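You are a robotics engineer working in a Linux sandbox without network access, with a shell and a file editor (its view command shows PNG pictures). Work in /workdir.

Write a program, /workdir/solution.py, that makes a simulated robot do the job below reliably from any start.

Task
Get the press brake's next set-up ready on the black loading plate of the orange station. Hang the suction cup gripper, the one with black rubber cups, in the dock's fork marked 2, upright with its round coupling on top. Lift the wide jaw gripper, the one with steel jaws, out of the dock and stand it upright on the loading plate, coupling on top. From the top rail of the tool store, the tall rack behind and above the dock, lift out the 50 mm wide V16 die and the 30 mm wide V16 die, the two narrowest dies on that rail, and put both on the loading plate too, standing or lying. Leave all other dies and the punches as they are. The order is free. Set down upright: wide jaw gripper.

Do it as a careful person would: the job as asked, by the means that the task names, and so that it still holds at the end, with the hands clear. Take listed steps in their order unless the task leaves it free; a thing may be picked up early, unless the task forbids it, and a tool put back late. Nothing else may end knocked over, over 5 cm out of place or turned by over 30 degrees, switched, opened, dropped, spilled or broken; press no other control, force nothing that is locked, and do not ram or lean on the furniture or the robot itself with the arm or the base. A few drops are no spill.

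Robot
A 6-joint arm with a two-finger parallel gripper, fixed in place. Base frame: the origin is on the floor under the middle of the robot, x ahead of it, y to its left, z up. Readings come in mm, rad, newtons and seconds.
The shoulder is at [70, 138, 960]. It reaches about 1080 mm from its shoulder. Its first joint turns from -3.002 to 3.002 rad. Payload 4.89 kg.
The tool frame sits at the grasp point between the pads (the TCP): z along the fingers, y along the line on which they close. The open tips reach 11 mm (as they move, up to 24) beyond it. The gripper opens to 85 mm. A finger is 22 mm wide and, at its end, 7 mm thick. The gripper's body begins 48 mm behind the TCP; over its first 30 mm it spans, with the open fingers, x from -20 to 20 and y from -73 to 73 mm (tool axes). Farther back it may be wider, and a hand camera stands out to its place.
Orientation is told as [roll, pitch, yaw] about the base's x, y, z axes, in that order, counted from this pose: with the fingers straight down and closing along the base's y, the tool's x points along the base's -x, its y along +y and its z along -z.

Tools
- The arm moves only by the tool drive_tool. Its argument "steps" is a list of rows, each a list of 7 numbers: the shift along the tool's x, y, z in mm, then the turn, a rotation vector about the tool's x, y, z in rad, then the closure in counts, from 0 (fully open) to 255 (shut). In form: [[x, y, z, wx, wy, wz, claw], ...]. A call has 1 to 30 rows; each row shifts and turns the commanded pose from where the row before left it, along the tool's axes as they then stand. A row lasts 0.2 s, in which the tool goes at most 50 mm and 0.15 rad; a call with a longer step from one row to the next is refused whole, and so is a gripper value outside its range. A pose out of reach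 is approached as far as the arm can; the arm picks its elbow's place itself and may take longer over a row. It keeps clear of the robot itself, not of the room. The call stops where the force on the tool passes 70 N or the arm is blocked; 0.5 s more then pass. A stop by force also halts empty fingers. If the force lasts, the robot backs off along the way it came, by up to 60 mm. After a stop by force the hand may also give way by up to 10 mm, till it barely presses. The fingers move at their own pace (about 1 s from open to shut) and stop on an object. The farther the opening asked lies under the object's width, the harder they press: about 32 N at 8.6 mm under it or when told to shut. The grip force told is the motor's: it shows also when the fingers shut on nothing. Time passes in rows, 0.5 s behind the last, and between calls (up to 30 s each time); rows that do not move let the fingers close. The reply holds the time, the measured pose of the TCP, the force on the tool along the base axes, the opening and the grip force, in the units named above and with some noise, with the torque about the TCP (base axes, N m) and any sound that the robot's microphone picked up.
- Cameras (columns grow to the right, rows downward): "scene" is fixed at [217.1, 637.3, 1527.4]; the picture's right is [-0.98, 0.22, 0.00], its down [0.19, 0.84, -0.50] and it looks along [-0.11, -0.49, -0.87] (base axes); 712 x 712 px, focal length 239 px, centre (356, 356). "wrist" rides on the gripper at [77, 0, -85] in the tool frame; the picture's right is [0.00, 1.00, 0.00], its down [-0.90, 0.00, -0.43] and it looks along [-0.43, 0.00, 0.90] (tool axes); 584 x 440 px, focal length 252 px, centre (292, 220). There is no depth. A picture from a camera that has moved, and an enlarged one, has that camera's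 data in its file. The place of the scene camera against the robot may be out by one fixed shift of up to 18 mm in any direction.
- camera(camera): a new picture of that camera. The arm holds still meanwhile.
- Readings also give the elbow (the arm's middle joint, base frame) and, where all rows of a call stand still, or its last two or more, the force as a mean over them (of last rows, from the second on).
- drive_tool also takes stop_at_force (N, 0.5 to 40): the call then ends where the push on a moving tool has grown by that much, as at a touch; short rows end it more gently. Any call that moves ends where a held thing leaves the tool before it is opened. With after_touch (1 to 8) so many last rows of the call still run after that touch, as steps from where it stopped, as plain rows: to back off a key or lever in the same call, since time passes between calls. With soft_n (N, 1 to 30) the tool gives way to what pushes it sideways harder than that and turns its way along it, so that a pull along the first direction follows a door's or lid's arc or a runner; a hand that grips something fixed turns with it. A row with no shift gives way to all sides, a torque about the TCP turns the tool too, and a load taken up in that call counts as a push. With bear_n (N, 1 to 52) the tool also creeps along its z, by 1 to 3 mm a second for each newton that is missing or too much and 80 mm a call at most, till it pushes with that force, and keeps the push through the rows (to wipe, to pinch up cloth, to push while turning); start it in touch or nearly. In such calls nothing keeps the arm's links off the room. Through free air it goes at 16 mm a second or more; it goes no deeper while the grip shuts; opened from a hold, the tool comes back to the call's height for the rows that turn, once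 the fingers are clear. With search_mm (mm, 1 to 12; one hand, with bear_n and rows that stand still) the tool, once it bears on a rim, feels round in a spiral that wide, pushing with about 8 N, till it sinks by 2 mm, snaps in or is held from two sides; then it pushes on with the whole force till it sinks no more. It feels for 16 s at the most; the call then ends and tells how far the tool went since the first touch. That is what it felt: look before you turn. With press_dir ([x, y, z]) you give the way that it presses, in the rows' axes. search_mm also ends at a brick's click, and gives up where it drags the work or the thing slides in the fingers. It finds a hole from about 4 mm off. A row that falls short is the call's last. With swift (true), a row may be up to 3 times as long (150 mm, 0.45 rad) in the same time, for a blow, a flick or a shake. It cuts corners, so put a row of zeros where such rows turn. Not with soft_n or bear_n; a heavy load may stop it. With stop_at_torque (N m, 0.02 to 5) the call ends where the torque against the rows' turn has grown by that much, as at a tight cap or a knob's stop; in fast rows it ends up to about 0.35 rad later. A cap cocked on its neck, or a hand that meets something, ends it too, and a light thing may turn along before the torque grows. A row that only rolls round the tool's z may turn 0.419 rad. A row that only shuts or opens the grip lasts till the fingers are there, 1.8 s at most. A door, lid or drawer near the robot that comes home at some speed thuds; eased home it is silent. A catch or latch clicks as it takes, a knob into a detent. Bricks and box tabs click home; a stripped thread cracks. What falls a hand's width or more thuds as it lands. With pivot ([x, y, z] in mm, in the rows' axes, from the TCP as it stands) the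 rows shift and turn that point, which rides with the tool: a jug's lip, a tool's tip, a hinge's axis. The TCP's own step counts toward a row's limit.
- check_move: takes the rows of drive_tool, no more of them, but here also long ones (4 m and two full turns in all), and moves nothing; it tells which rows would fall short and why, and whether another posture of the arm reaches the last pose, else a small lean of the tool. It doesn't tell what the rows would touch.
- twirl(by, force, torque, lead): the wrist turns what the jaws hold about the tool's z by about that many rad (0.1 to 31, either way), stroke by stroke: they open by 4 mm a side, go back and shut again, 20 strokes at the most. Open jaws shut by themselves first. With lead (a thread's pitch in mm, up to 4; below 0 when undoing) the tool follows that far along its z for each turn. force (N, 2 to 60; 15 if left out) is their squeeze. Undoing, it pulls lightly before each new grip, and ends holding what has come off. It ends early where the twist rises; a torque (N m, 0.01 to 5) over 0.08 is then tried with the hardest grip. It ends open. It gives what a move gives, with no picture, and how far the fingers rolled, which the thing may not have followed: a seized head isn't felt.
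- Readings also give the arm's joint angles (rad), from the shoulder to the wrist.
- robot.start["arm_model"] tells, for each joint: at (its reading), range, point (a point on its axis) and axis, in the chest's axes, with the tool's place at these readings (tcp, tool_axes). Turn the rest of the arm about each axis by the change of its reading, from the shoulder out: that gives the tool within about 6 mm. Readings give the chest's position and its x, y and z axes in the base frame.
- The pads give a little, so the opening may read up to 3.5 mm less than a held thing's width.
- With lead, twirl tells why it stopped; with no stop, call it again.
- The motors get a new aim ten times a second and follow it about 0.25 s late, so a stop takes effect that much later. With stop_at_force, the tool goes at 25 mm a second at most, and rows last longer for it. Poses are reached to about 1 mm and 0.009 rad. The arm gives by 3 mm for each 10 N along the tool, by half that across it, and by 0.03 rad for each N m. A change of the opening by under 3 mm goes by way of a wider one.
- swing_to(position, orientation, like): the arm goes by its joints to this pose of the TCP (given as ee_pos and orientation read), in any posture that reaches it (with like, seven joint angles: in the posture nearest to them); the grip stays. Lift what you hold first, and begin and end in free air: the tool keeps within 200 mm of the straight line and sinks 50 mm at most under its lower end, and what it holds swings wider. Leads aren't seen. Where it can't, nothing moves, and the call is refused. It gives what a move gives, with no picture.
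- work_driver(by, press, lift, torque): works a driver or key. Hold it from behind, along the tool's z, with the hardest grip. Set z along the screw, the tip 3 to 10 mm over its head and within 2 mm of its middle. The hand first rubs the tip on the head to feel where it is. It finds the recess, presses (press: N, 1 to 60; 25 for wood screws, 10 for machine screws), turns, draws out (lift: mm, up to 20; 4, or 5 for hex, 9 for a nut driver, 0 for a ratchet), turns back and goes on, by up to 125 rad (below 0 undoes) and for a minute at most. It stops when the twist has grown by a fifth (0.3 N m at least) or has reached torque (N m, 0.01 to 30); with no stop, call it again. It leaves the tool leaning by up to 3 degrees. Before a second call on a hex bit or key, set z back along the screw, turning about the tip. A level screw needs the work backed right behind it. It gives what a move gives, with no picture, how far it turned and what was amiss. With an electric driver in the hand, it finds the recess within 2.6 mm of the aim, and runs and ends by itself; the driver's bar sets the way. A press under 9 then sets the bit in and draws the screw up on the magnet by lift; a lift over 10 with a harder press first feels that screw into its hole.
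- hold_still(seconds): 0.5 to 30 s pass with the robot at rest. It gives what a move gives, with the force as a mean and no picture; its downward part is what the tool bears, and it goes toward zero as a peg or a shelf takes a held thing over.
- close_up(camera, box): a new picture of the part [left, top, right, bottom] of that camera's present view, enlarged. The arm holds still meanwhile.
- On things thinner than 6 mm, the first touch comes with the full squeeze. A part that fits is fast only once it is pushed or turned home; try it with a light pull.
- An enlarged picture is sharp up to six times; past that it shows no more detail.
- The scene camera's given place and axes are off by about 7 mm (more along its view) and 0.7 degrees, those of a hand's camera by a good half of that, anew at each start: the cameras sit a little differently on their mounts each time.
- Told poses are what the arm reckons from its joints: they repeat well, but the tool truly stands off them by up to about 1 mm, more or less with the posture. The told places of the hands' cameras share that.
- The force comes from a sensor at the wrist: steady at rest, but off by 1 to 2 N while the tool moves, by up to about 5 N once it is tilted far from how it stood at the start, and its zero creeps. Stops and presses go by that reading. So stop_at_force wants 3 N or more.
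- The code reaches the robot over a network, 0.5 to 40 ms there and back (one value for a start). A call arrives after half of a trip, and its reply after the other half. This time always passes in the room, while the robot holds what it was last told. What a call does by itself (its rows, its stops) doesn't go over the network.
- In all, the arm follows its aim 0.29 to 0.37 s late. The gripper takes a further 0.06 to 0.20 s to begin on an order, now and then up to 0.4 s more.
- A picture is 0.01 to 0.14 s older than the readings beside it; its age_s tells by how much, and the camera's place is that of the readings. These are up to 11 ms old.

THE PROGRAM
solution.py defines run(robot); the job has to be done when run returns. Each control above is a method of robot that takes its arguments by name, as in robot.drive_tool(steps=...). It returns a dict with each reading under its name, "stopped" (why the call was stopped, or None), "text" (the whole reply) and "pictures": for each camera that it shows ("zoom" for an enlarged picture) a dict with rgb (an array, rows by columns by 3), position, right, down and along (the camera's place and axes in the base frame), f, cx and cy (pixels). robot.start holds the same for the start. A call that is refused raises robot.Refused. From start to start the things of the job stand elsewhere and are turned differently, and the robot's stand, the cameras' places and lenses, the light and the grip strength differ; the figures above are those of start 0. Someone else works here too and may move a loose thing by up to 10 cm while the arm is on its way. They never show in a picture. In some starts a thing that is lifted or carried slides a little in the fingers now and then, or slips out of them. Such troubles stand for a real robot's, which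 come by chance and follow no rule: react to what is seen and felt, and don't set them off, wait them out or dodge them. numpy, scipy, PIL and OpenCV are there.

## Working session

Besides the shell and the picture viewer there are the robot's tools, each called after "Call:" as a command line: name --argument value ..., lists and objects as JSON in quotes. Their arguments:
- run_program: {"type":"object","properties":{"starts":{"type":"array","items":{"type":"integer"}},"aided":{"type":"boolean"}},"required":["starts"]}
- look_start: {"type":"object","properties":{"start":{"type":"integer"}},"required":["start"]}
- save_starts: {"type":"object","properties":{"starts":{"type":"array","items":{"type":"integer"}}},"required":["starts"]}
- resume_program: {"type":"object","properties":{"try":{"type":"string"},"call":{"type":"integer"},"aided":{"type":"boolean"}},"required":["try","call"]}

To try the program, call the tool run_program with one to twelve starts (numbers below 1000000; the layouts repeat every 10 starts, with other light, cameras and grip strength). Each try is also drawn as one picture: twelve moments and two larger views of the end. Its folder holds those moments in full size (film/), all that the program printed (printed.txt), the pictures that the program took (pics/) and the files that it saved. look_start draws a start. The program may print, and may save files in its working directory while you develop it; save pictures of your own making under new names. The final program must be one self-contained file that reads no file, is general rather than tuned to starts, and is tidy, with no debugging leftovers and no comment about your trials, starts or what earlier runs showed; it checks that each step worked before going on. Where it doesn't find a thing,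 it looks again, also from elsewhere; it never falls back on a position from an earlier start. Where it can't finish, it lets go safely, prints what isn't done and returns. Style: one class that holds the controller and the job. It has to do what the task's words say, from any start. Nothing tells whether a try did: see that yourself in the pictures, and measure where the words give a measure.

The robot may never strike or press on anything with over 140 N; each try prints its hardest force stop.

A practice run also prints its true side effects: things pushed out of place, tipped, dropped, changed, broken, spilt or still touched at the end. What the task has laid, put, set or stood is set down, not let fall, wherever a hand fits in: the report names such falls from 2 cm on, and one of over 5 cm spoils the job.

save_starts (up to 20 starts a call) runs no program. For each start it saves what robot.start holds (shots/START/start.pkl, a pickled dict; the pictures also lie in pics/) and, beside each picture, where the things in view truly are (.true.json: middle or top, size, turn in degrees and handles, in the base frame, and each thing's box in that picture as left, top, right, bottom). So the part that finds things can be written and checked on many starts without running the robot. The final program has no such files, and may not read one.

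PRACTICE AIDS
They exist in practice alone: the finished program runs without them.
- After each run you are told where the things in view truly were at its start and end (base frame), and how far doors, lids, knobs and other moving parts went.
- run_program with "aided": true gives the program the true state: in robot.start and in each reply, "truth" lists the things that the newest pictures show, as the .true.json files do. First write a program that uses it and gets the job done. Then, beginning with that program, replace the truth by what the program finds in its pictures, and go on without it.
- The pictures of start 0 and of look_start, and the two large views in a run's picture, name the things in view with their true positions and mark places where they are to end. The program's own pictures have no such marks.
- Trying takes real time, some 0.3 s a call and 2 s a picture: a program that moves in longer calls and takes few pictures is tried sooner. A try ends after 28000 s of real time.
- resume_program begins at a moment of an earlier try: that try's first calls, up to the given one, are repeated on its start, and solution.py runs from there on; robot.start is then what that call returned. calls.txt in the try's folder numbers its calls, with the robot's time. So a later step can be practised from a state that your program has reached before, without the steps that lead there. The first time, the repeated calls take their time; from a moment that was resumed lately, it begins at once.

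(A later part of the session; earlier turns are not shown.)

View /workdir/v/sc0.png

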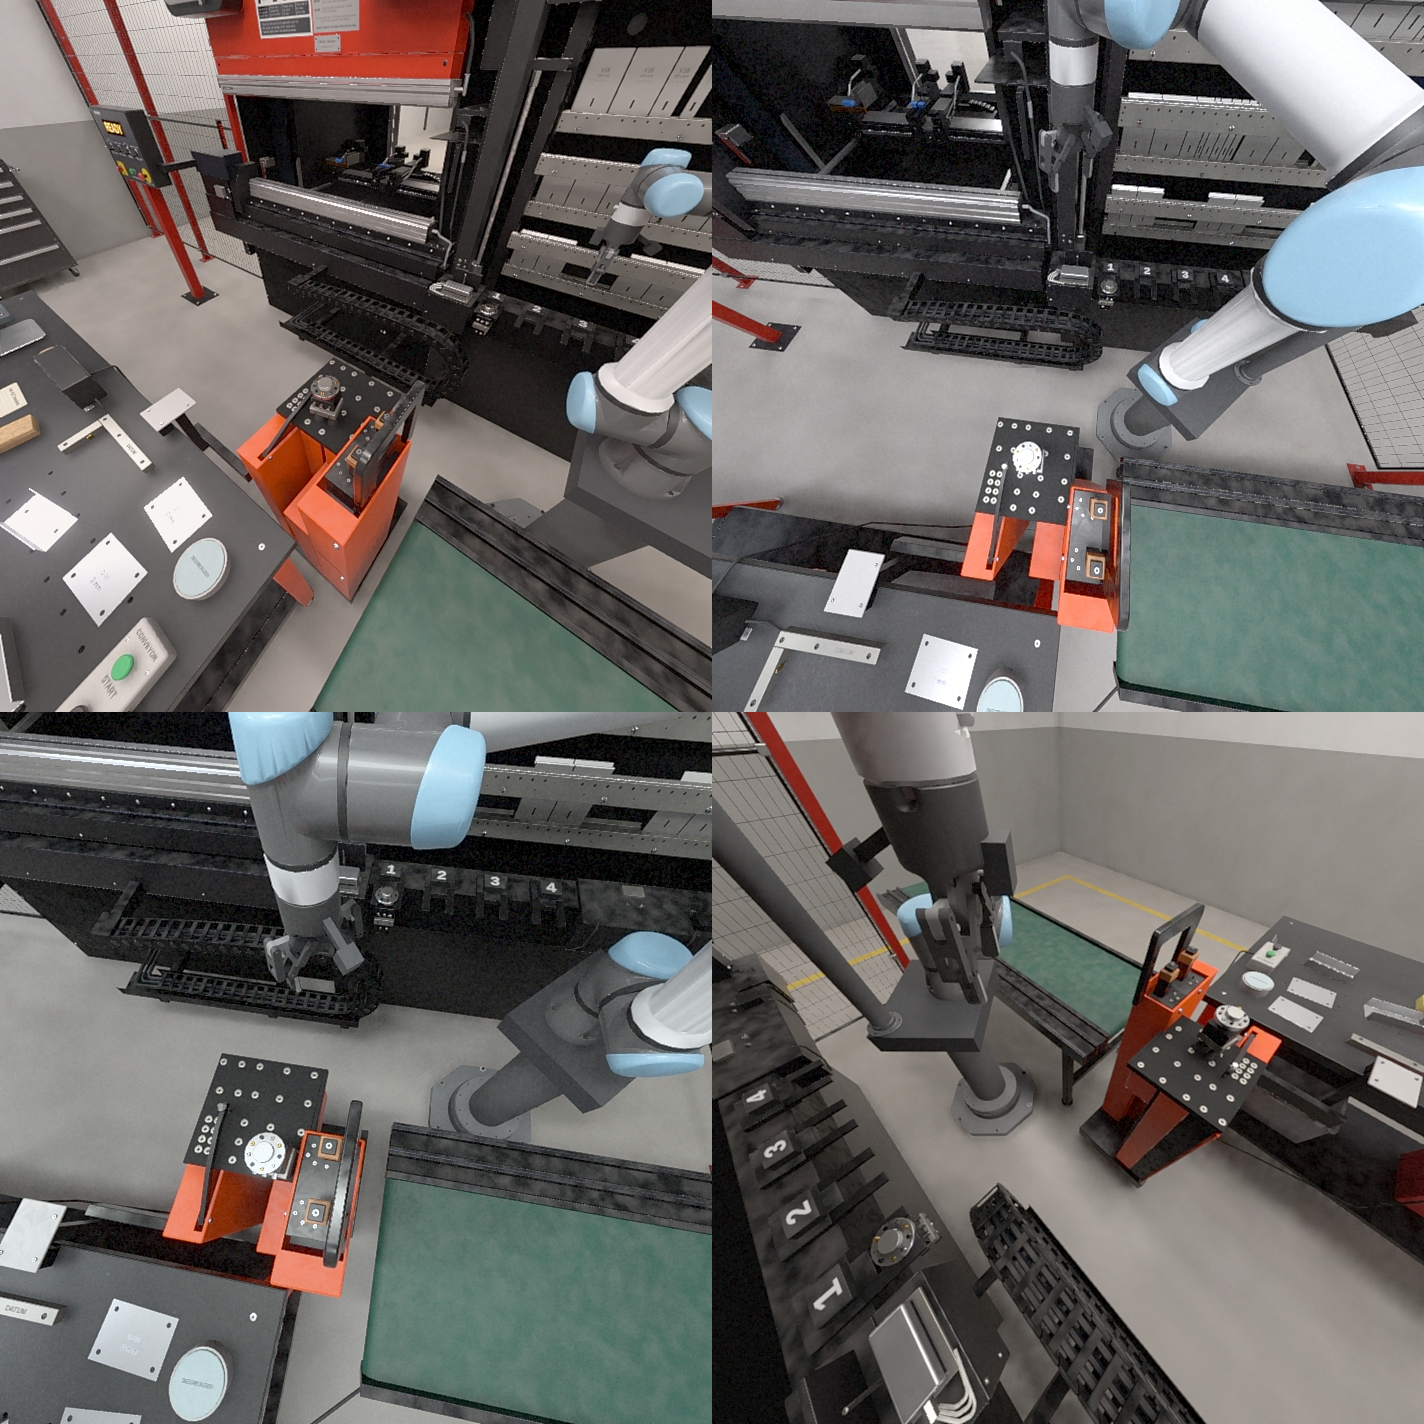

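View /workdir/v/sc1.png

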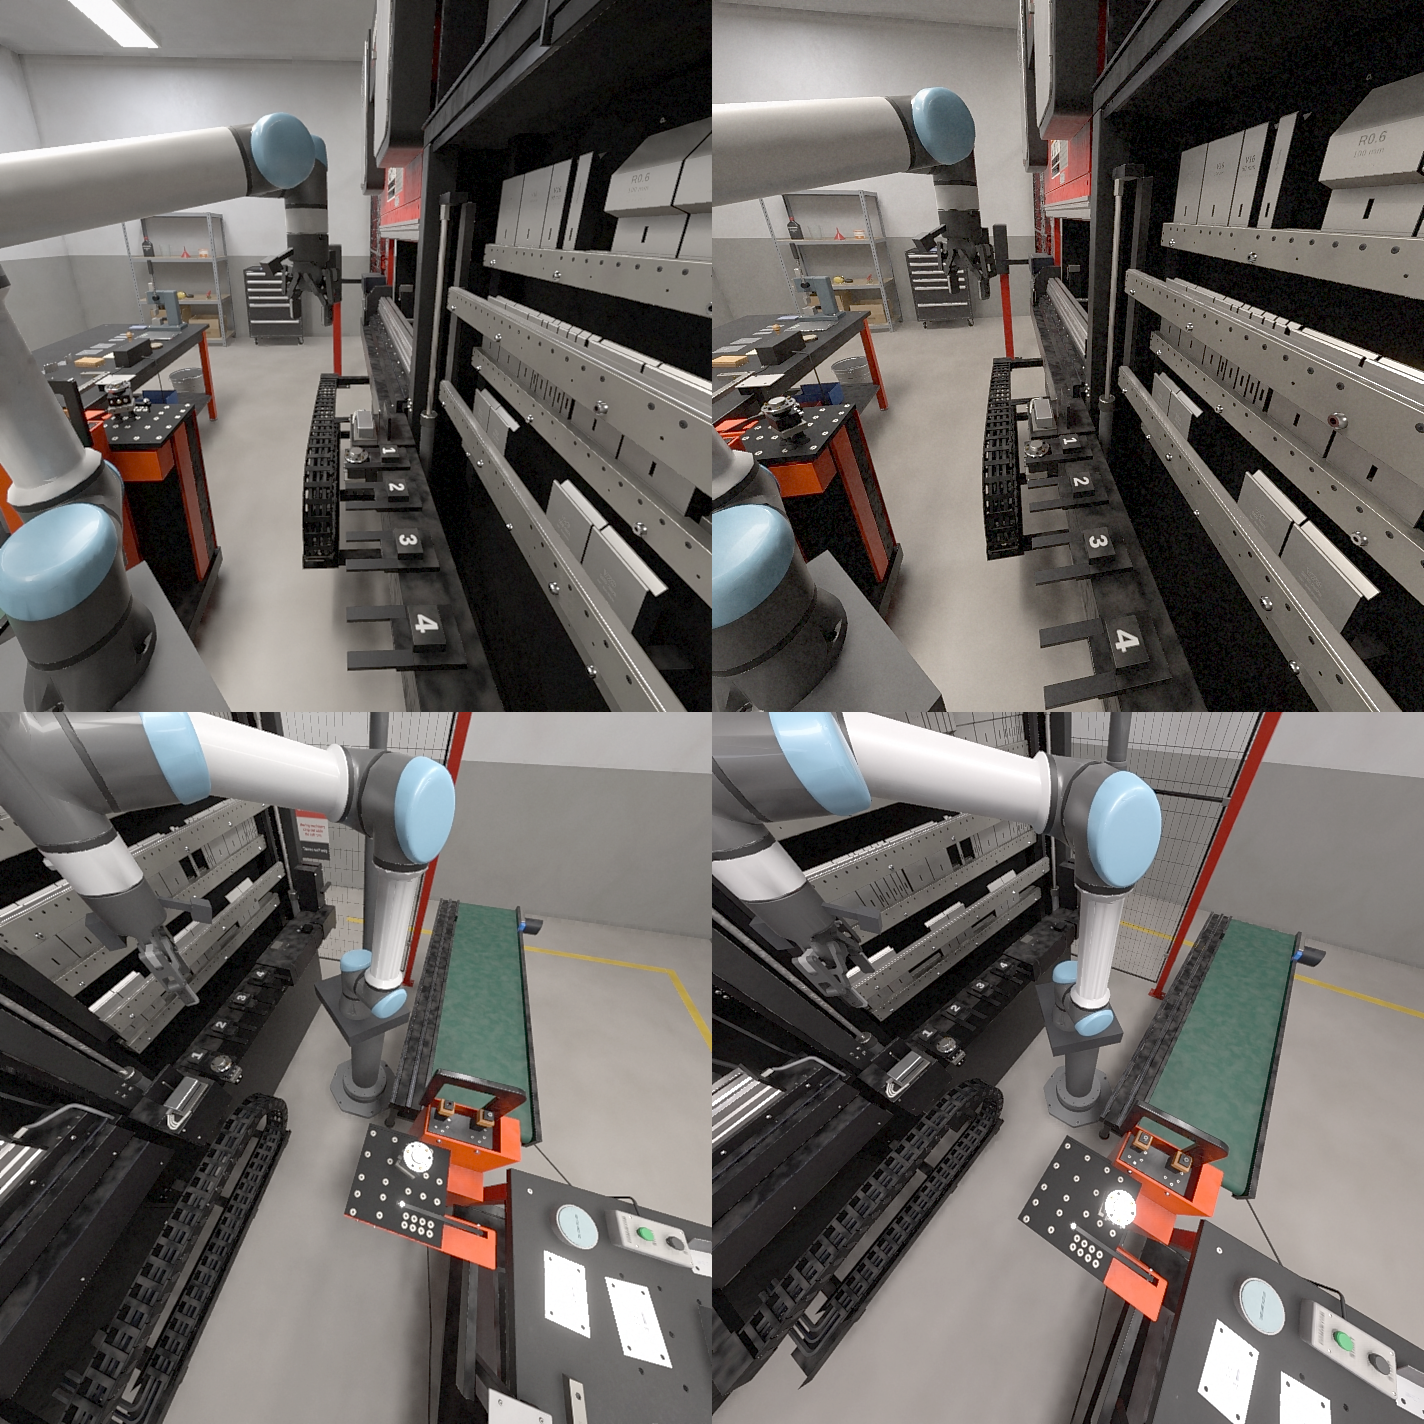

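```bash
cd /workdir; cat > cellinfo.py <<'E'
import json,pickle,numpy as np
for i in range(10):
    T={}
    for c in ('scene','wrist'):
        for t in json.load(open(f'shots/{i}/pics/000_{c}.true.json'))['things']:
            T.setdefault(t['name'],t)
    d=pickle.load(open(f'shots/{i}/start.pkl','rb'))
    f=T['second gripper fork']; a=np.radians(f['yaw']-180)
    R=np.array([[np.cos(a),-np.sin(a)],[np.sin(a),np.cos(a)]])
    o=np.array(f['top'][:2])-R@np.array([-306,-692])
    c=lambda p:np.round(R.T@(np.array(p[:2])-o))
    s=T['suction cup gripper']
    print(i,'rot',round((np.degrees(a)+180)%360-180),'o',o.round(),'robot',c([0,0]),'J1',c([60,0]),'suction',c(s['centre']),round((s['yaw']-np.degrees(a)+180)%360-180),'wide',c(T['wide jaw gripper']['centre']),'cam',c(d['pictures']['scene']['position']),d['pictures']['scene']['position'][2],'tcp',c(d['ee_pos']),d['ee_pos'][2], [c(t['top']) for n,t in T.items() if 'plate' in n], [c(t['centre']) for n,t in T.items() if 'sixteen' in n])
E
python3 cellinfo.py; python3 -c "
import cv2,scipy,numpy,PIL; print(cv2.__version__,scipy.__version__,numpy.__version__,PIL.__version__)
import importlib
for m in ['matplotlib','skimage','sklearn','mujoco','numba']:
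    try: importlib.import_module(m); print(m,'yes')
    except Exception as e: print(m,'no')
"; ls runs runs/*
```

```text
0 rot 45 o [170. 608.] robot [-550. -309.] J1 [-508. -352.] suction [ 52. -53.] 153 wide [-155. -691.] cam [ 54. -12.] 1527.4 tcp [-116. -598.] 1229.6 [array([0., 0.])] []
1 rot 0 o [550. 310.] robot [-550. -310.] J1 [-490. -310.] suction [ 71. -46.] 177 wide [-155. -692.] cam [-146.  173.] 1304.5 tcp [   4. -230.] 1071.7 [array([0., 0.])] []
2 rot 0 o [700. 260.] robot [-700. -260.] J1 [-640. -260.] suction [25. 54.] -163 wide [-155. -692.] cam [-289.  375.] 1465.7 tcp [-396. -671.] 1027.8 [array([0., 0.])] [array([ -355., -1040.])]
3 rot 45 o [ 99. 538.] robot [-450. -310.] J1 [-408. -353.] suction [ 26. -20.] -177 wide [-155. -693.] cam [-60.  -3.] 1526.9 tcp [  -4. -587.] 1229.5 [] []
4 rot 45 o [276. 715.] robot [-701. -310.] J1 [-658. -353.] suction [-42.  86.] 176 wide [-156. -692.] cam [-204.  105.] 1459.7 tcp [ -93. -191.] 1055.4 [array([-1., -0.])] []
5 rot -45 o [ 714. -276.] robot [-700. -309.] J1 [-657. -267.] suction [24. 50.] 168 wide [-155. -691.] cam [  32. -476.] 1302.2 tcp [-215. -359.] 1117.3 [array([0., 0.])] []
6 rot 45 o [311. 679.] robot [-700. -260.] J1 [-657. -302.] suction [48. 59.] -65 wide [-155. -692.] cam [-993. -649.] 1381.8 tcp [-335. -596.] 1229.6 [array([0., 0.])] [array([ -355., -1040.])]
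7 rot 45 o [240. 608.] robot [-599. -260.] J1 [-557. -302.] suction [-37. -42.] 50 wide [-155. -692.] cam [-894. -653.] 1379.5 tcp [-189. -567.] 1229.7 [] [array([ -355., -1041.])]
8 rot 45 o [240. 608.] robot [-599. -260.] J1 [-557. -302.] suction [-10.  14.] -20 wide [-155. -692.] cam [130. -87.] 1528.0 tcp [-107. -487.] 1229.9 [] [array([ -355., -1041.])]
9 rot 45 o [170. 608.] robot [-550. -309.] J1 [-508. -352.] suction [ 7. 77.] 95 wide [-155. -691.] cam [ 54. -12.] 1527.9 tcp [ -46. -522.] 1229.2 [array([0., 0.])] []
4.12.0 1.16.1 2.3.5 12.3.0
matplotlib no
skimage no
sklearn no
mujoco yes
numba no
runs:
002_start1

runs/002_start1:
pics
```

```bash
cd /workdir; mkdir -p dev; cat > dev/lib.py <<'E'
import numpy as np, cv2, pickle, json
from scipy.spatial.transform import Rotation as Rot
R0=np.diag([-1.,1.,-1.])
def Rz(a): return Rot.from_rotvec([0,0,a]).as_matrix()
def Rx(a): return Rot.from_rotvec([a,0,0]).as_matrix()
def Ry(a): return Rot.from_rotvec([0,a,0]).as_matrix()
def unit(v):
    v=np.asarray(v,float); return v/np.linalg.norm(v)
def frame(z,x):
    z=unit(z); x=np.asarray(x,float); x=unit(x-z*(x@z)); return np.column_stack([x,np.cross(z,x),z])
class B:
    def __init__(s,robot):
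        s.r=robot; s.last=robot.start; s.claw=0; s.n=0
        s.p,s.R=s.pose()
    def pose(s):
        return np.array(s.last['ee_pos'],float), Rot.from_euler('xyz',s.last['orientation']).as_matrix()@R0
    def truth(s):
        T={}
        for t in s.last['truth']: T.setdefault(t['name'],t)
        return T
    def cell(s):
        f=s.truth()['second gripper fork']; a=np.radians(f['yaw']-180)
        s.C=Rz(a); s.o=np.array([*f['top'][:2],0.])-s.C@np.array([-306,-692,0.])
    def go(s,p,R,step=45,turn=0.14,claw=None,tail=0,**kw):
        """cell frame"""
        return s.move(s.o+s.C@np.array(p,float),s.C@R,step,turn,claw,tail,**kw)
    def move(s,p,R,step=45,turn=0.14,claw=None,tail=0,**kw):
        if claw is not None: s.claw=claw
        p0,Ra=s.pose()
        w=Rot.from_matrix(Ra.T@R).as_rotvec()
        n=int(max(1,np.ceil(np.linalg.norm(p-p0)/step),np.ceil(np.linalg.norm(w)/turn)))
        p0,Ra=s.p,s.R
        w=Rot.from_matrix(Ra.T@R).as_rotvec()
        rows=[];Rc=Ra
        for i in range(n):
            rows.append([*(Rc.T@(p-p0)/n),*(w/n),s.claw]); Rc=Rc@Rot.from_rotvec(w/n).as_matrix()
        rows+= [[0,0,0,0,0,0,s.claw]]*tail
        for i in range(0,len(rows),30):
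            s.last=s.r.drive_tool(steps=[[float(v) for v in r] for r in rows[i:i+30]],**kw)
            if s.last['stopped']: break
        s.p,s.R=s.pose()
        e=s.p-p; ew=Rot.from_matrix(s.R.T@R).as_rotvec()
        print('move->',np.round(s.C.T@(s.p-s.o),1),'err',e.round(1),ew.round(3),'q',s.last['joint angles'],'F',s.last['contact_force'],'T',s.last['wrist_torque'],'w',s.last['gripper_width'],s.last['grip_force'],'t',s.last['clock'],s.last['stopped'],list(s.last.get('pictures',{})))
        return s.last
    def grip(s,claw):
        s.claw=claw
        s.last=s.r.drive_tool(steps=[[0,0,0,0,0,0,claw]]*3)
        print('grip',claw,s.last['gripper_width'],s.last['grip_force'],s.last['contact_force'],s.last['wrist_torque'])
    def keep(s,name,pic):
        d=dict(pic); d['o']=s.o; d['C']=s.C; d['ee']=s.pose()
        pickle.dump(d,open(f'{name}.pkl','wb'))
    def snap(s,name,cam='wrist'):
        r=s.r.camera(camera=cam); s.keep(name,r['pictures'][cam]); return r
    def zoom(s,name,target,half,cam='wrist',pic=None):
        pic=pic or s.r.camera(camera=cam)['pictures'][cam]
        d=s.o+s.C@np.array(target,float)-pic['position']
        u=pic['cx']+pic['f']*(d@pic['right'])/(d@pic['along']); v=pic['cy']+pic['f']*(d@pic['down'])/(d@pic['along'])
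        H,W=pic['rgb'].shape[:2]
        box=[int(max(0,u-half)),int(max(0,v-half)),int(min(W,u+half)),int(min(H,v+half))]
        r=s.r.close_up(camera=cam,box=box); s.keep(name,r['pictures']['zoom']); 
        z=r['pictures']['zoom']; print('zoom',name,box,z['rgb'].shape,z['f'],z['cx'],z['cy'],z['along'],pic['along'])
        return r
E
cat > dev/e1.py <<'E'
def run(robot):
    b=B(robot); b.cell()
    D=frame([0,0,-1],[0,1,0])
    b.go([-230,-660,960],D)
    print(b.last['text'])
    b.snap('a0'); b.zoom('a1',[-155,-692,790],70); b.zoom('a2',[-306,-692,790],70)
    T=frame([0,-1,-0.6],[0,0,1])
    b.go([-230,-560,960],T)
    b.go([-200,-560,760],frame([0,-1,-0.1],[0,0,1]))
    b.snap('a3'); b.zoom('a4',[-155,-692,740],90)
    b.go([-230,-560,960],T)
    H=frame([0,-1,0],[0,0,1])
    b.go([-380,-720,1300],H)
    b.go([-380,-860,1400],H)
    b.snap('a5'); b.zoom('a6',[-380,-1030,1420],100)
    b.go([-380,-860,1530],H)
    b.snap('a7'); b.zoom('a8',[-380,-1030,1450],100)
    b.go([-380,-800,1480],frame([0,-1,0.5],[0,0,1]))
    b.snap('a9')
    b.go([-380,-720,1300],H)
    b.go([-230,-500,1150],frame([0,0,-1],[-1,1,0]))
    b.go([-100,-60,1100],frame([0,0,-1],[-1,0,0]))
    b.snap('b0'); b.zoom('b1',[25,54,880],60)
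    b.go([0,-160,1000],frame([0,0,-1],[-1,-1,0]))
    b.snap('b2'); b.zoom('b3',[25,54,870],60)
E
cat dev/lib.py dev/e1.py > solution.py
```

```text
(no output)
```

Call:
run_program --starts '[2]' --aided true

```text
start 2: the program crashed; ended at 22 s after 29 calls; force stops 0; side effects: none; picture: runs/003_start2/film.png
truly, at the start (base frame, mm): suction cup gripper middle [725.0, 314.0, 867.0], turned -163.0 degrees; second gripper fork top [394.0, -432.0, 668.0], turned 180.0 degrees; wide jaw gripper middle [545.0, -432.0, 735.0], turned -180.0 degrees; black loading plate top [700.0, 260.0, 800.0], turned 180.0 degrees; vee-sixteen die middle [345.0, -780.0, 1415.0], turned 180.0 degrees; vee-sixteen die middle [284.0, -780.0, 1415.0], turned 180.0 degrees; tool lift middle [57.0, -687.0, 1129.0], slid to -0.0 (shut 0.0, open 420.0); vee-twenty die middle [346.0, -780.0, 1151.0], turned 180.0 degrees; vee-twenty die middle [207.0, -780.0, 1151.0], turned 180.0 degrees; vee-twenty die middle [423.0, -780.0, 1151.0], turned 180.0 degrees; vee-twenty die middle [426.0, -780.0, 892.0], turned 180.0 degrees; vee-twenty die middle [147.0, -780.0, 892.0], turned 180.0 degrees; vee-sixteen die middle [139.0, -780.0, 1151.0], turned 180.0 degrees; vee-twenty die middle [526.0, -780.0, 1151.0], turned 180.0 degrees
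truly, at the end (base frame, mm): suction cup gripper middle [725.0, 314.0, 867.0], turned -163.0 degrees; second gripper fork top [394.0, -432.0, 668.0], turned 180.0 degrees; wide jaw gripper middle [545.0, -432.0, 735.0], turned -180.0 degrees; black loading plate top [700.0, 260.0, 800.0], turned 180.0 degrees; vee-sixteen die middle [345.0, -780.0, 1415.0], turned 180.0 degrees; vee-sixteen die middle [284.0, -780.0, 1415.0], turned 180.0 degrees; vee-sixteen die middle [422.0, -780.0, 1415.0], turned 180.0 degrees; vee-twenty die middle [346.0, -780.0, 1151.0], turned 180.0 degrees; vee-twenty die middle [310.0, -780.0, 1151.0], turned 180.0 degrees; vee-twenty die middle [285.0, -780.0, 1151.0], turned 180.0 degrees; vee-twenty die middle [423.0, -780.0, 1151.0], turned 180.0 degrees; vee-twenty die middle [255.0, -780.0, 1151.0], turned 180.0 degrees; vee-sixteen die middle [525.0, -780.0, 1415.0], turned 180.0 degrees; vee-twenty die middle [230.0, -780.0, 1151.0], turned 180.0 degrees; gooseneck punch middle [137.0, -769.0, 1415.0], turned 180.0 degrees; vee-twenty die middle [207.0, -780.0, 1151.0], turned 180.0 degrees
truly, parts that move: tool lift slides from 0 (shut) to 420 (open) mm: -0 at the start, -0 to -0 on the way, -0 at the end
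.7  960.1] err [-0.1  1.3  0.1] [-0.003 -0.005  0.004] q [-0.543, 0.326, 0.0, 2.321, 3.367, 2.396, -2.445] F [1.2, -1.6, 0.1] T [0.1, 0.14, -0.15] w 85.1 0.1 t 11.6 None []
move-> [-362.3 -701.9 1262.2] err [ 17.7  18.1 -37.8] [ 0.004  0.08  -0.03 ] q [-1.026, -0.07, 0.0, 2.182, 3.59, 2.115, -3.063] F [0.3, -2.2, 1.3] T [0.2, 0.09, -0.03] w 85.1 0.1 t 14.0 None []
move-> [-371.6 -780.7 1331.5] err [  8.4  79.3 -68.5] [ 0.012  0.057 -0.055] q [-1.152, -0.019, 0.0, 1.953, 3.442, 1.998, -3.06] F [0.5, -2.1, 1.1] T [0.16, 0.07, -0.06] w 85.1 0.0 t 15.3 None []
zoom a6 [192, 0, 392, 173] (440, 584, 3) 639.8 292.0 559.5 [ 0.0149 -0.8768 -0.4807] [ 0.0148 -0.8767 -0.4808]
move-> [-375.6 -823.9 1440.1] err [  4.4  36.1 -89.9] [ 0.004  0.046 -0.067] q [-1.21, 0.0, 0.0, 1.658, 3.18, 1.936, -3.058] F [0.4, -2.2, 1.4] T [0.21, 0.07, -0.05] w 85.1 0.1 t 16.8 None []
zoom a8 [194, 55, 394, 255] (440, 584, 3) 553.4 287.6 363.0 [ 0.0255 -0.8834 -0.4679] [ 0.0254 -0.8833 -0.4682]
move-> [-376.7 -820.9 1445.2] err [  3.3 -20.9 -34.8] [ 0.021  0.453 -0.081] q [-1.21, 0.007, 0.0, 1.672, 3.26, 1.934, -3.061] F [0.2, -2.4, 1.5] T [0.18, 0.07, 0.0] w 85.1 0.1 t 17.8 None []
move-> [-377.5 -764.4 1363.1] err [  2.5 -44.4  63.1] [ 0.006  0.007 -0.074] q [-1.152, -0.065, 0.0, 1.944, 3.442, 1.993, -3.063] F [0.3, -2.3, 1.7] T [0.23, 0.06, -0.02] w 85.1 0.0 t 19.1 None []
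move-> [-346.9 -709.4 1319.3] err [-116.9 -209.4  169.3] [-1.388 -0.519  1.359] q [-0.866, -0.019, 0.0, 1.854, 2.981, 2.56, -2.384] F [0.8, -1.5, 1.1] T [0.16, 0.03, -0.14] w 85.1 0.1 t 20.8 None []
move-> [-346.7 -708.2 1319.5] err [-246.7 -648.2  219.5] [-1.009 -0.94   0.714] q [-0.862, -0.023, 0.0, 1.855, 2.979, 2.562, -2.384] F [0.9, -1.6, 1.1] T [0.15, 0.06, -0.19] w 85.1 0.0 t 21.7 None []
Traceback (most recent call last):
  File "solution.py", line 85, in run
    b.snap('b0'); b.zoom('b1',[25,54,880],60)
                  ~~~~~~^^^^^^^^^^^^^^^^^^^^^
  File "solution.py", line 60, in zoom
    r=s.r.close_up(camera=cam,box=box); s.keep(name,r['pictures']['zoom']);
Refused: -531 is not a number from 0 to 440
```

```bash
cd /workdir; ls -R runs/003_start2 | head -80; cat runs/003_start2/printed.txt | cut -c1-300 | head -40; cat runs/003_start2/calls.txt | cut -c1-200 | head
```

```text
runs/003_start2:
a0.pkl
a1.pkl
a2.pkl
a3.pkl
a4.pkl
a5.pkl
a6.pkl
a7.pkl
a8.pkl
a9.pkl
b0.pkl
calls.txt
film
film.png
pics
printed.txt
solution.py

runs/003_start2/film:
00_0s.png
01_0s.png
02_9s.png
03_9s.png
04_9s.png
05_14s.png
06_14s.png
07_19s.png
08_19s.png
09_19s.png
10_22s.png
11_22s.png

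runs/003_start2/pics:
000_scene.json
000_scene.png
000_wrist.json
000_wrist.png
002_wrist.json
002_wrist.png
003_wrist.json
003_wrist.png
004_zoom.json
004_zoom.png
005_wrist.json
005_wrist.png
006_zoom.json
006_zoom.png
010_wrist.json
010_wrist.png
011_wrist.json
011_wrist.png
012_zoom.json
012_zoom.png
017_wrist.json
017_wrist.png
018_wrist.json
018_wrist.png
019_zoom.json
019_zoom.png
021_wrist.json
021_wrist.png
022_wrist.json
022_wrist.png
023_zoom.json
023_zoom.png
025_wrist.json
025_wrist.png
030_wrist.json
030_wrist.png
031_wrist.json
031_wrist.png
move-> [-229.9 -659.7  960.6] err [0.1 0.3 0.6] [-0.003 -0.002  0.002] q [-1.009, 0.248, 0.0, 1.77, 2.012, 1.573, 0.562] F [-0.8, -0.2, 0.6] T [0.02, -0.13, -0.03] w 85.1 0.1 t 3.1 None []
clock: 3.1
ee_pos: [470.1, -399.7, 960.6]
orientation: [-0.003, 0.002, -1.569]
contact_force: [-0.8, -0.2, 0.6]
wrist_torque: [0.02, -0.13, -0.03]
gripper_width: 85.1
grip_force: 0.1
joint angles: [-1.009, 0.248, 0.0, 1.77, 2.012, 1.573, 0.562]
elbow: [121.9, -84.1, 1372.0]
joints allow a turn about the tool's z of: [2.443, -3.491]
chest position: [-0.1, -0.1, 960.0]
chest axes: [[1.0, 0.0, 0.0], [0.0, 1.0, 0.0], [0.0, 0.0, 1.0]]
zoom a1 [290, 141, 430, 281] (440, 584, 3) 790.6 78.3 248.3 [-0.0022 -0.4281 -0.9037] [-0.0026 -0.428  -0.9038]
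zoom a2 [153, 140, 293, 280] (440, 584, 3) 790.6 508.9 251.4 [-0.0017 -0.4281 -0.9037] [-0.0019 -0.4281 -0.9037]
move-> [-229.8 -559.9  959.6] err [ 0.2  0.1 -0.4] [-0.001 -0.006 -0.003] q [-0.545, 0.328, 0.0, 2.32, 3.368, 2.396, -2.44] F [1.0, -2.2, 1.1] T [0.25, 0.1, -0.08] w 85.1 0.0 t 8.6 None []
move-> [-211.4 -560.   837.2] err [-11.4   0.   77.2] [ 0.004  0.176 -0.004] q [-0.469, 0.942, 0.0, 2.159, 4.11, 2.606, -2.642] F [0.4, -2.3, 1.4] T [0.26, 0.07, -0.02] w 85.1 0.0 t 10.1 None []
zoom a4 [150, 147, 330, 327] (440, 584, 3) 614.9 419.1 178.4 [-0.0009 -0.752  -0.6592] [-0.0009 -0.7519 -0.6592]
move-> [-230.1 -558.7  960.1] err [-0.1  1.3  0.1] [-0.003 -0.005  0.004] q [-0.543, 0.326, 0.0, 2.321, 3.367, 2.396, -2.445] F [1.2, -1.6, 0.1] T [0.1, 0.14, -0.15] w 85.1 0.1 t 11.6 None []
move-> [-362.3 -701.9 1262.2] err [ 17.7  18.1 -37.8] [ 0.004  0.08  -0.03 ] q [-1.026, -0.07, 0.0, 2.182, 3.59, 2.115, -3.063] F [0.3, -2.2, 1.3] T [0.2, 0.09, -0.03] w 85.1 0.1 t 14.0 None []
move-> [-371.6 -780.7 1331.5] err [  8.4  79.3 -68.5] [ 0.012  0.057 -0.055] q [-1.152, -0.019, 0.0, 1.953, 3.442, 1.998, -3.06] F [0.5, -2.1, 1.1] T [0.16, 0.07, -0.06] w 85.1 0.0 t 15.3 None []
zoom a6 [192, 0, 392, 173] (440, 584, 3) 639.8 292.0 559.5 [ 0.0149 -0.8768 -0.4807] [ 0.0148 -0.8767 -0.4808]
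move-> [-375.6 -823.9 1440.1] err [  4.4  36.1 -89.9] [ 0.004  0.046 -0.067] q [-1.21, 0.0, 0.0, 1.658, 3.18, 1.936, -3.058] F [0.4, -2.2, 1.4] T [0.21, 0.07, -0.05] w 85.1 0.1 t 16.8 None []
zoom a8 [194, 55, 394, 255] (440, 584, 3) 553.4 287.6 363.0 [ 0.0255 -0.8834 -0.4679] [ 0.0254 -0.8833 -0.4682]
move-> [-376.7 -820.9 1445.2] err [  3.3 -20.9 -34.8] [ 0.021  0.453 -0.081] q [-1.21, 0.007, 0.0, 1.672, 3.26, 1.934, -3.061] F [0.2, -2.4, 1.5] T [0.18, 0.07, 0.0] w 85.1 0.1 t 17.8 None []
move-> [-377.5 -764.4 1363.1] err [  2.5 -44.4  63.1] [ 0.006  0.007 -0.074] q [-1.152, -0.065, 0.0, 1.944, 3.442, 1.993, -3.063] F [0.3, -2.3, 1.7] T [0.23, 0.06, -0.02] w 85.1 0.0 t 19.1 None []
move-> [-346.9 -709.4 1319.3] err [-116.9 -209.4  169.3] [-1.388 -0.519  1.359] q [-0.866, -0.019, 0.0, 1.854, 2.981, 2.56, -2.384] F [0.8, -1.5, 1.1] T [0.16, 0.03, -0.14] w 85.1 0.1 t 20.8 None []
move-> [-346.7 -708.2 1319.5] err [-246.7 -648.2  219.5] [-1.009 -0.94   0.714] q [-0.862, -0.023, 0.0, 1.855, 2.979, 2.562, -2.384] F [0.9, -1.6, 1.1] T [0.15, 0.06, -0.19] w 85.1 0.0 t 21.7 None []
Traceback (most recent call last):
  File "solution.py", line 85, in run
    b.snap('b0'); b.zoom('b1',[25,54,880],60)
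                  ~~~~~~^^^^^^^^^^^^^^^^^^^^^
  File "solution.py", line 60, in zoom
    r=s.r.close_up(camera=cam,box=box); s.keep(name,r['pictures']['zoom']);
1 3.1 s drive_tool
2 3.2 s camera
3 3.2 s camera
4 3.2 s close_up
5 3.3 s camera
6 3.4 s close_up
7 8.6 s drive_tool
8 10.1 s drive_tool
9 10.2 s camera
10 10.2 s camera
```

View /workdir/runs/003_start2/film.png

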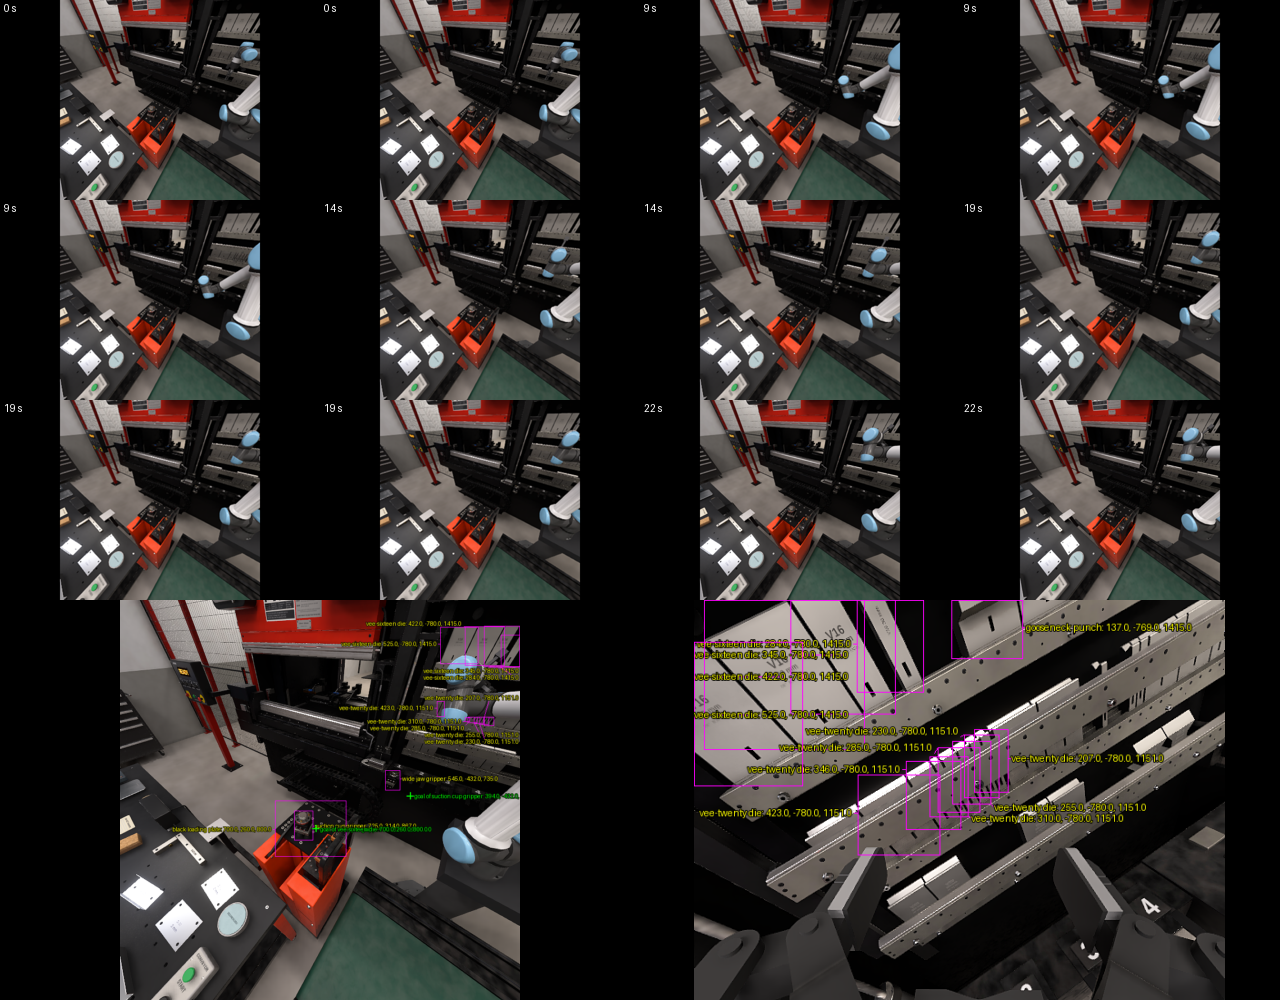

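```bash
cd /workdir; cat > mont.py <<'E'
import sys,pickle,numpy as np
from PIL import Image,ImageDraw
def load(p):
    if p.endswith('.pkl'): return pickle.load(open(p,'rb'))['rgb']
    return np.array(Image.open(p).convert('RGB'))
def mont(out,paths,cols=2,g=0.6,sc=1.0):
    ims=[Image.fromarray((255*(load(p)/255.)**g).astype(np.uint8)) for p in paths]
    ims=[i.resize((int(i.width*sc),int(i.height*sc)),Image.LANCZOS) for i in ims]
    w=max(i.width for i in ims);h=max(i.height for i in ims)
    M=Image.new('RGB',(w*cols,h*((len(ims)+cols-1)//cols)))
    for k,(i,p) in enumerate(zip(ims,paths)):
        ImageDraw.Draw(i).text((3,3),'/'.join(p.split('/')[-3:]),fill=(255,255,0))
        M.paste(i,((k%cols)*w,(k//cols)*h))
    M.save(out)
if __name__=='__main__':
    mont(sys.argv[1],sys.argv[5:],int(sys.argv[2]),float(sys.argv[3]),float(sys.argv[4]))
E
r=runs/003_start2; python3 mont.py v/m1.png 2 0.6 1.25 $r/a{0,1,2,4}.pkl;  python3 mont.py v/m2.png 2 0.6 1.25 $r/a{5,6,7,8}.pkl
```

```text
(no output)
```

View /workdir/v/m1.png

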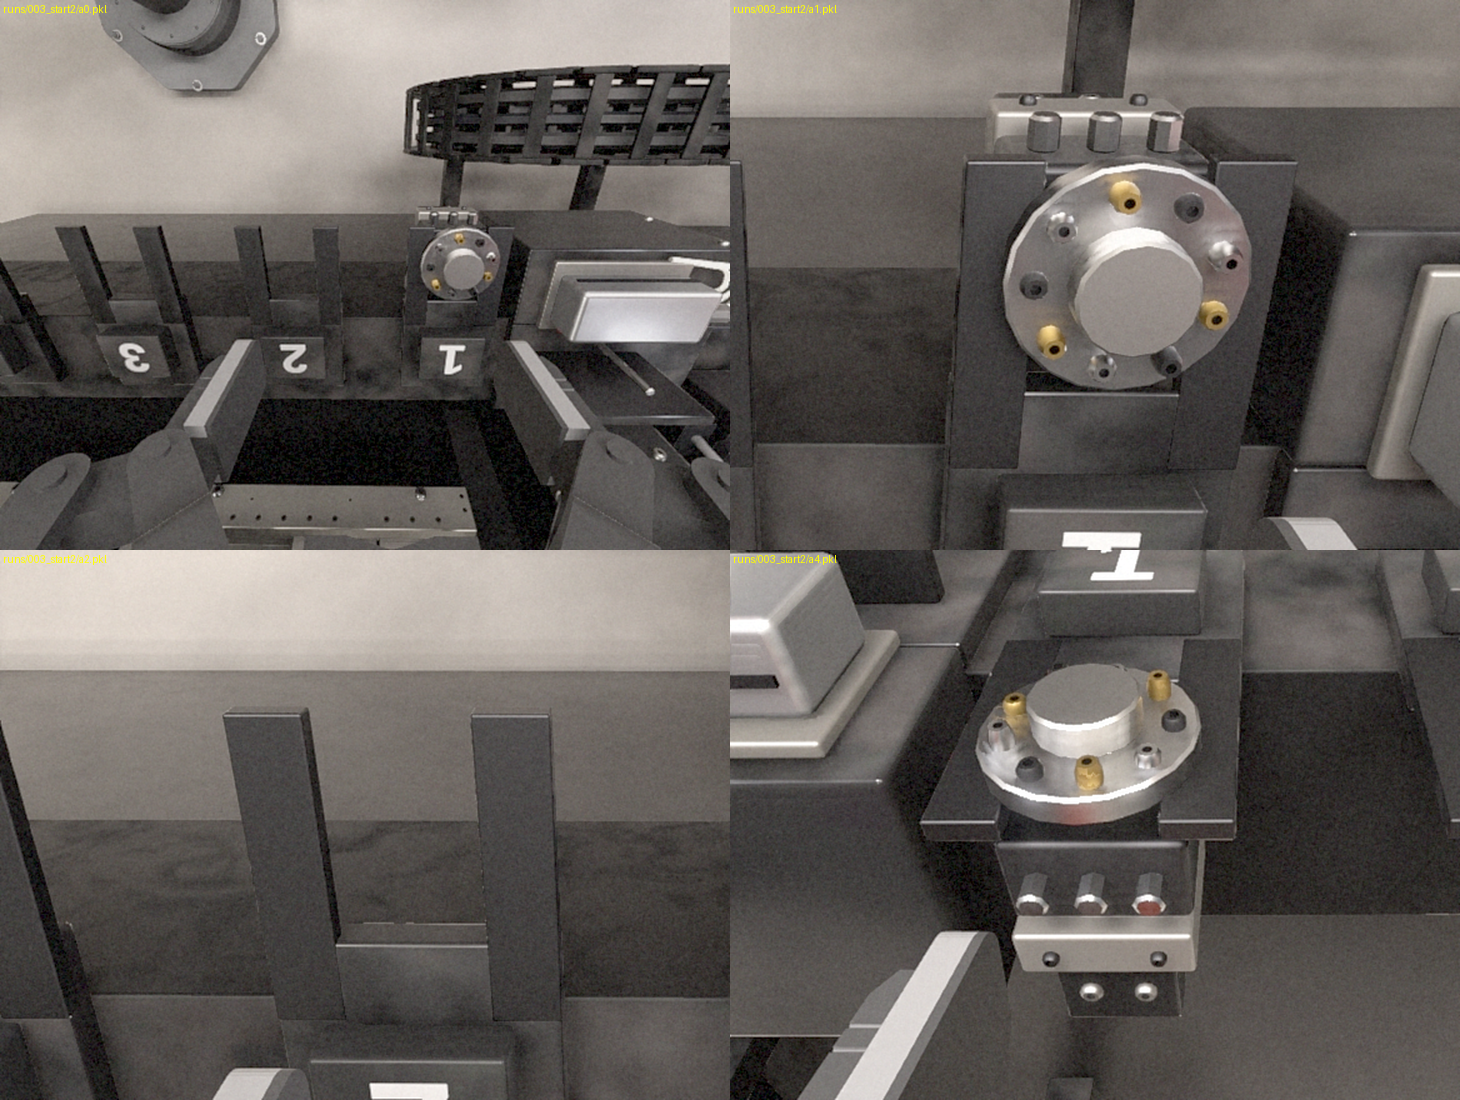

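View /workdir/v/m2.png

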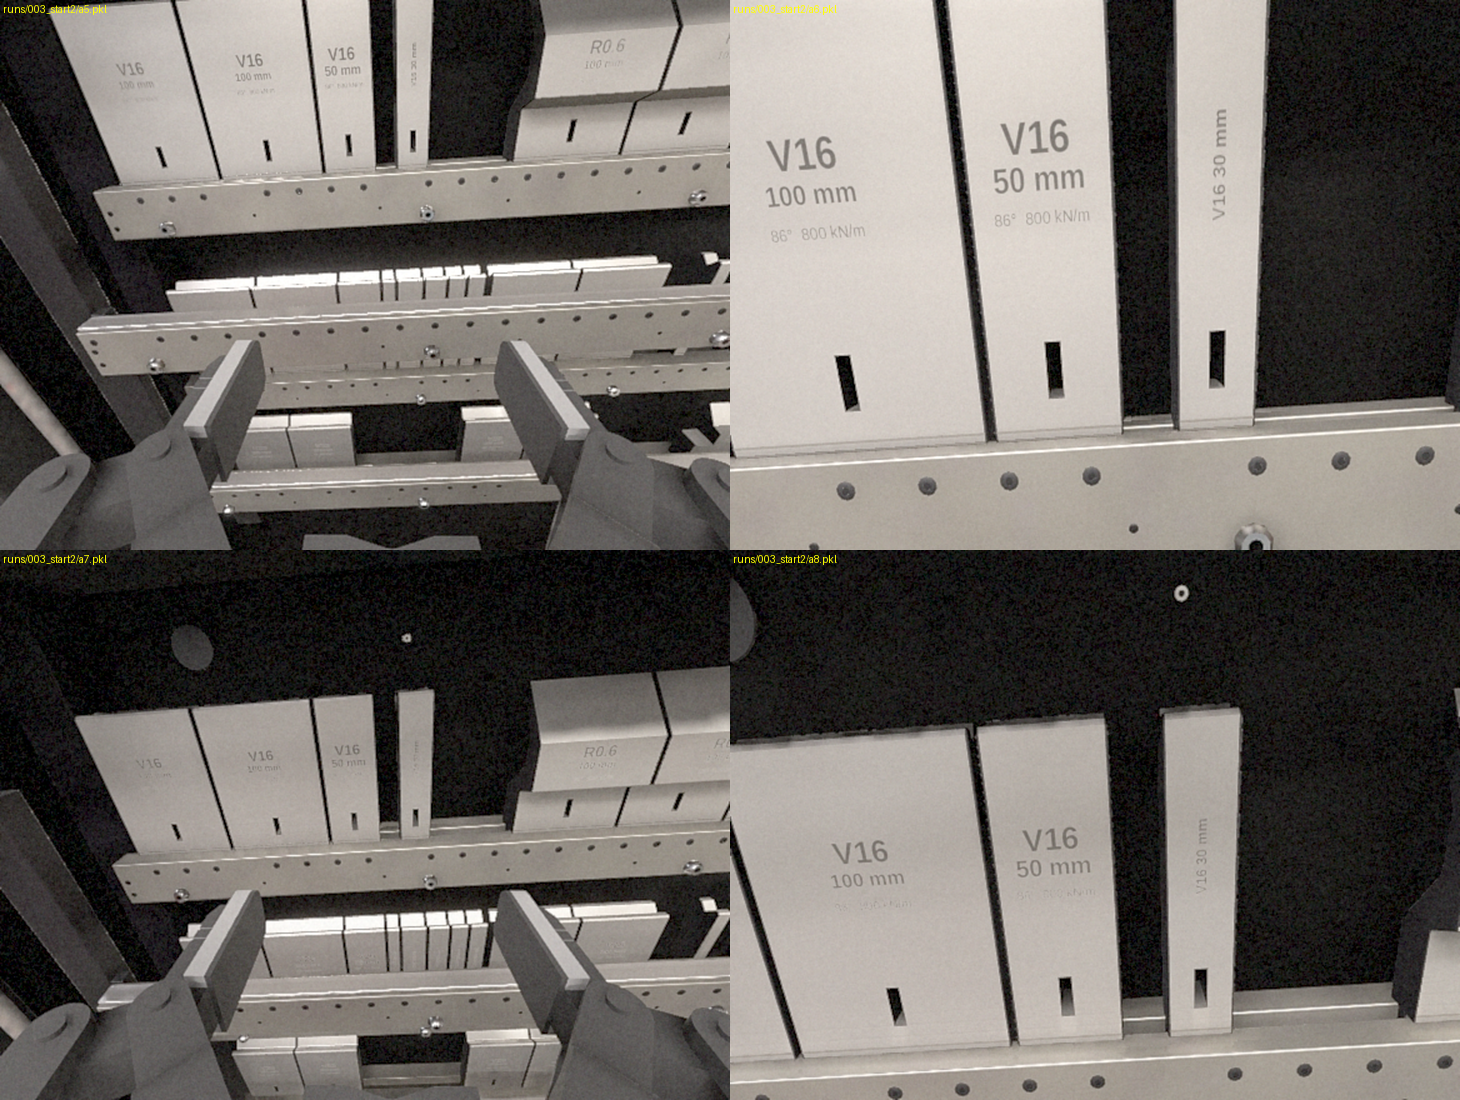

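```bash
cd /workdir; cat > dev/e2.py <<'E'
def run(robot):
    b=B(robot); b.cell()
    b.go([-230,-500,1100],frame([0,0,-1],[-1,1,0]))
    b.go([-60,0,1050],frame([0,0,-1],[-1,0,0]))
    b.snap('b0'); b.zoom('b1',[25,54,880],70)
    b.go([90,54,1050],frame([0,0,-1],[-1,0,0]))
    b.snap('b2'); b.zoom('b3',[25,54,930],70)
    b.go([20,-100,1000],frame([0,0,-1],[0,-1,0]))
    b.snap('b4'); b.zoom('b5',[25,54,870],70)
    b.go([20,-130,900],frame([0,0.6,-1],[0,-1,0]))
    b.snap('b6'); b.zoom('b7',[25,54,870],80)
    b.go([-70,-110,900],frame([0.3,0.6,-1],[-0.5,-1,0]))
    b.snap('b8'); b.zoom('b9',[25,54,870],80)
    b.go([-70,-160,1050],frame([0,0,-1],[-1,0,0]))
    b.snap('s0','scene'); b.zoom('s1',[-70,-160,1120],60,'scene')
    b.go([-300,-620,1150],frame([0,0,-1],[0,1,0]))
    H=frame([0,-1,0],[0,0,-1])
    b.go([-380,-800,1400],H)
    b.snap('c0'); b.snap('s2','scene'); b.zoom('s3',[-380,-750,1400],60,'scene')
    b.go([-380,-920,1450],H)
    b.snap('c1'); b.zoom('c2',[-390,-1030,1420],120)
    b.go([-480,-930,1440],frame([1,-0.8,0],[0,0,-1]))
    b.snap('c3'); b.zoom('c4',[-430,-1040,1420],110)
    b.go([-480,-940,1500],frame([1,-0.8,-0.2],[0,0,-1]))
    b.snap('c5'); b.zoom('c6',[-430,-1040,1490],50); b.zoom('c7',[-430,-1040,1350],50)
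E
cat dev/lib.py dev/e2.py > solution.py
```

```text
(no output)
```

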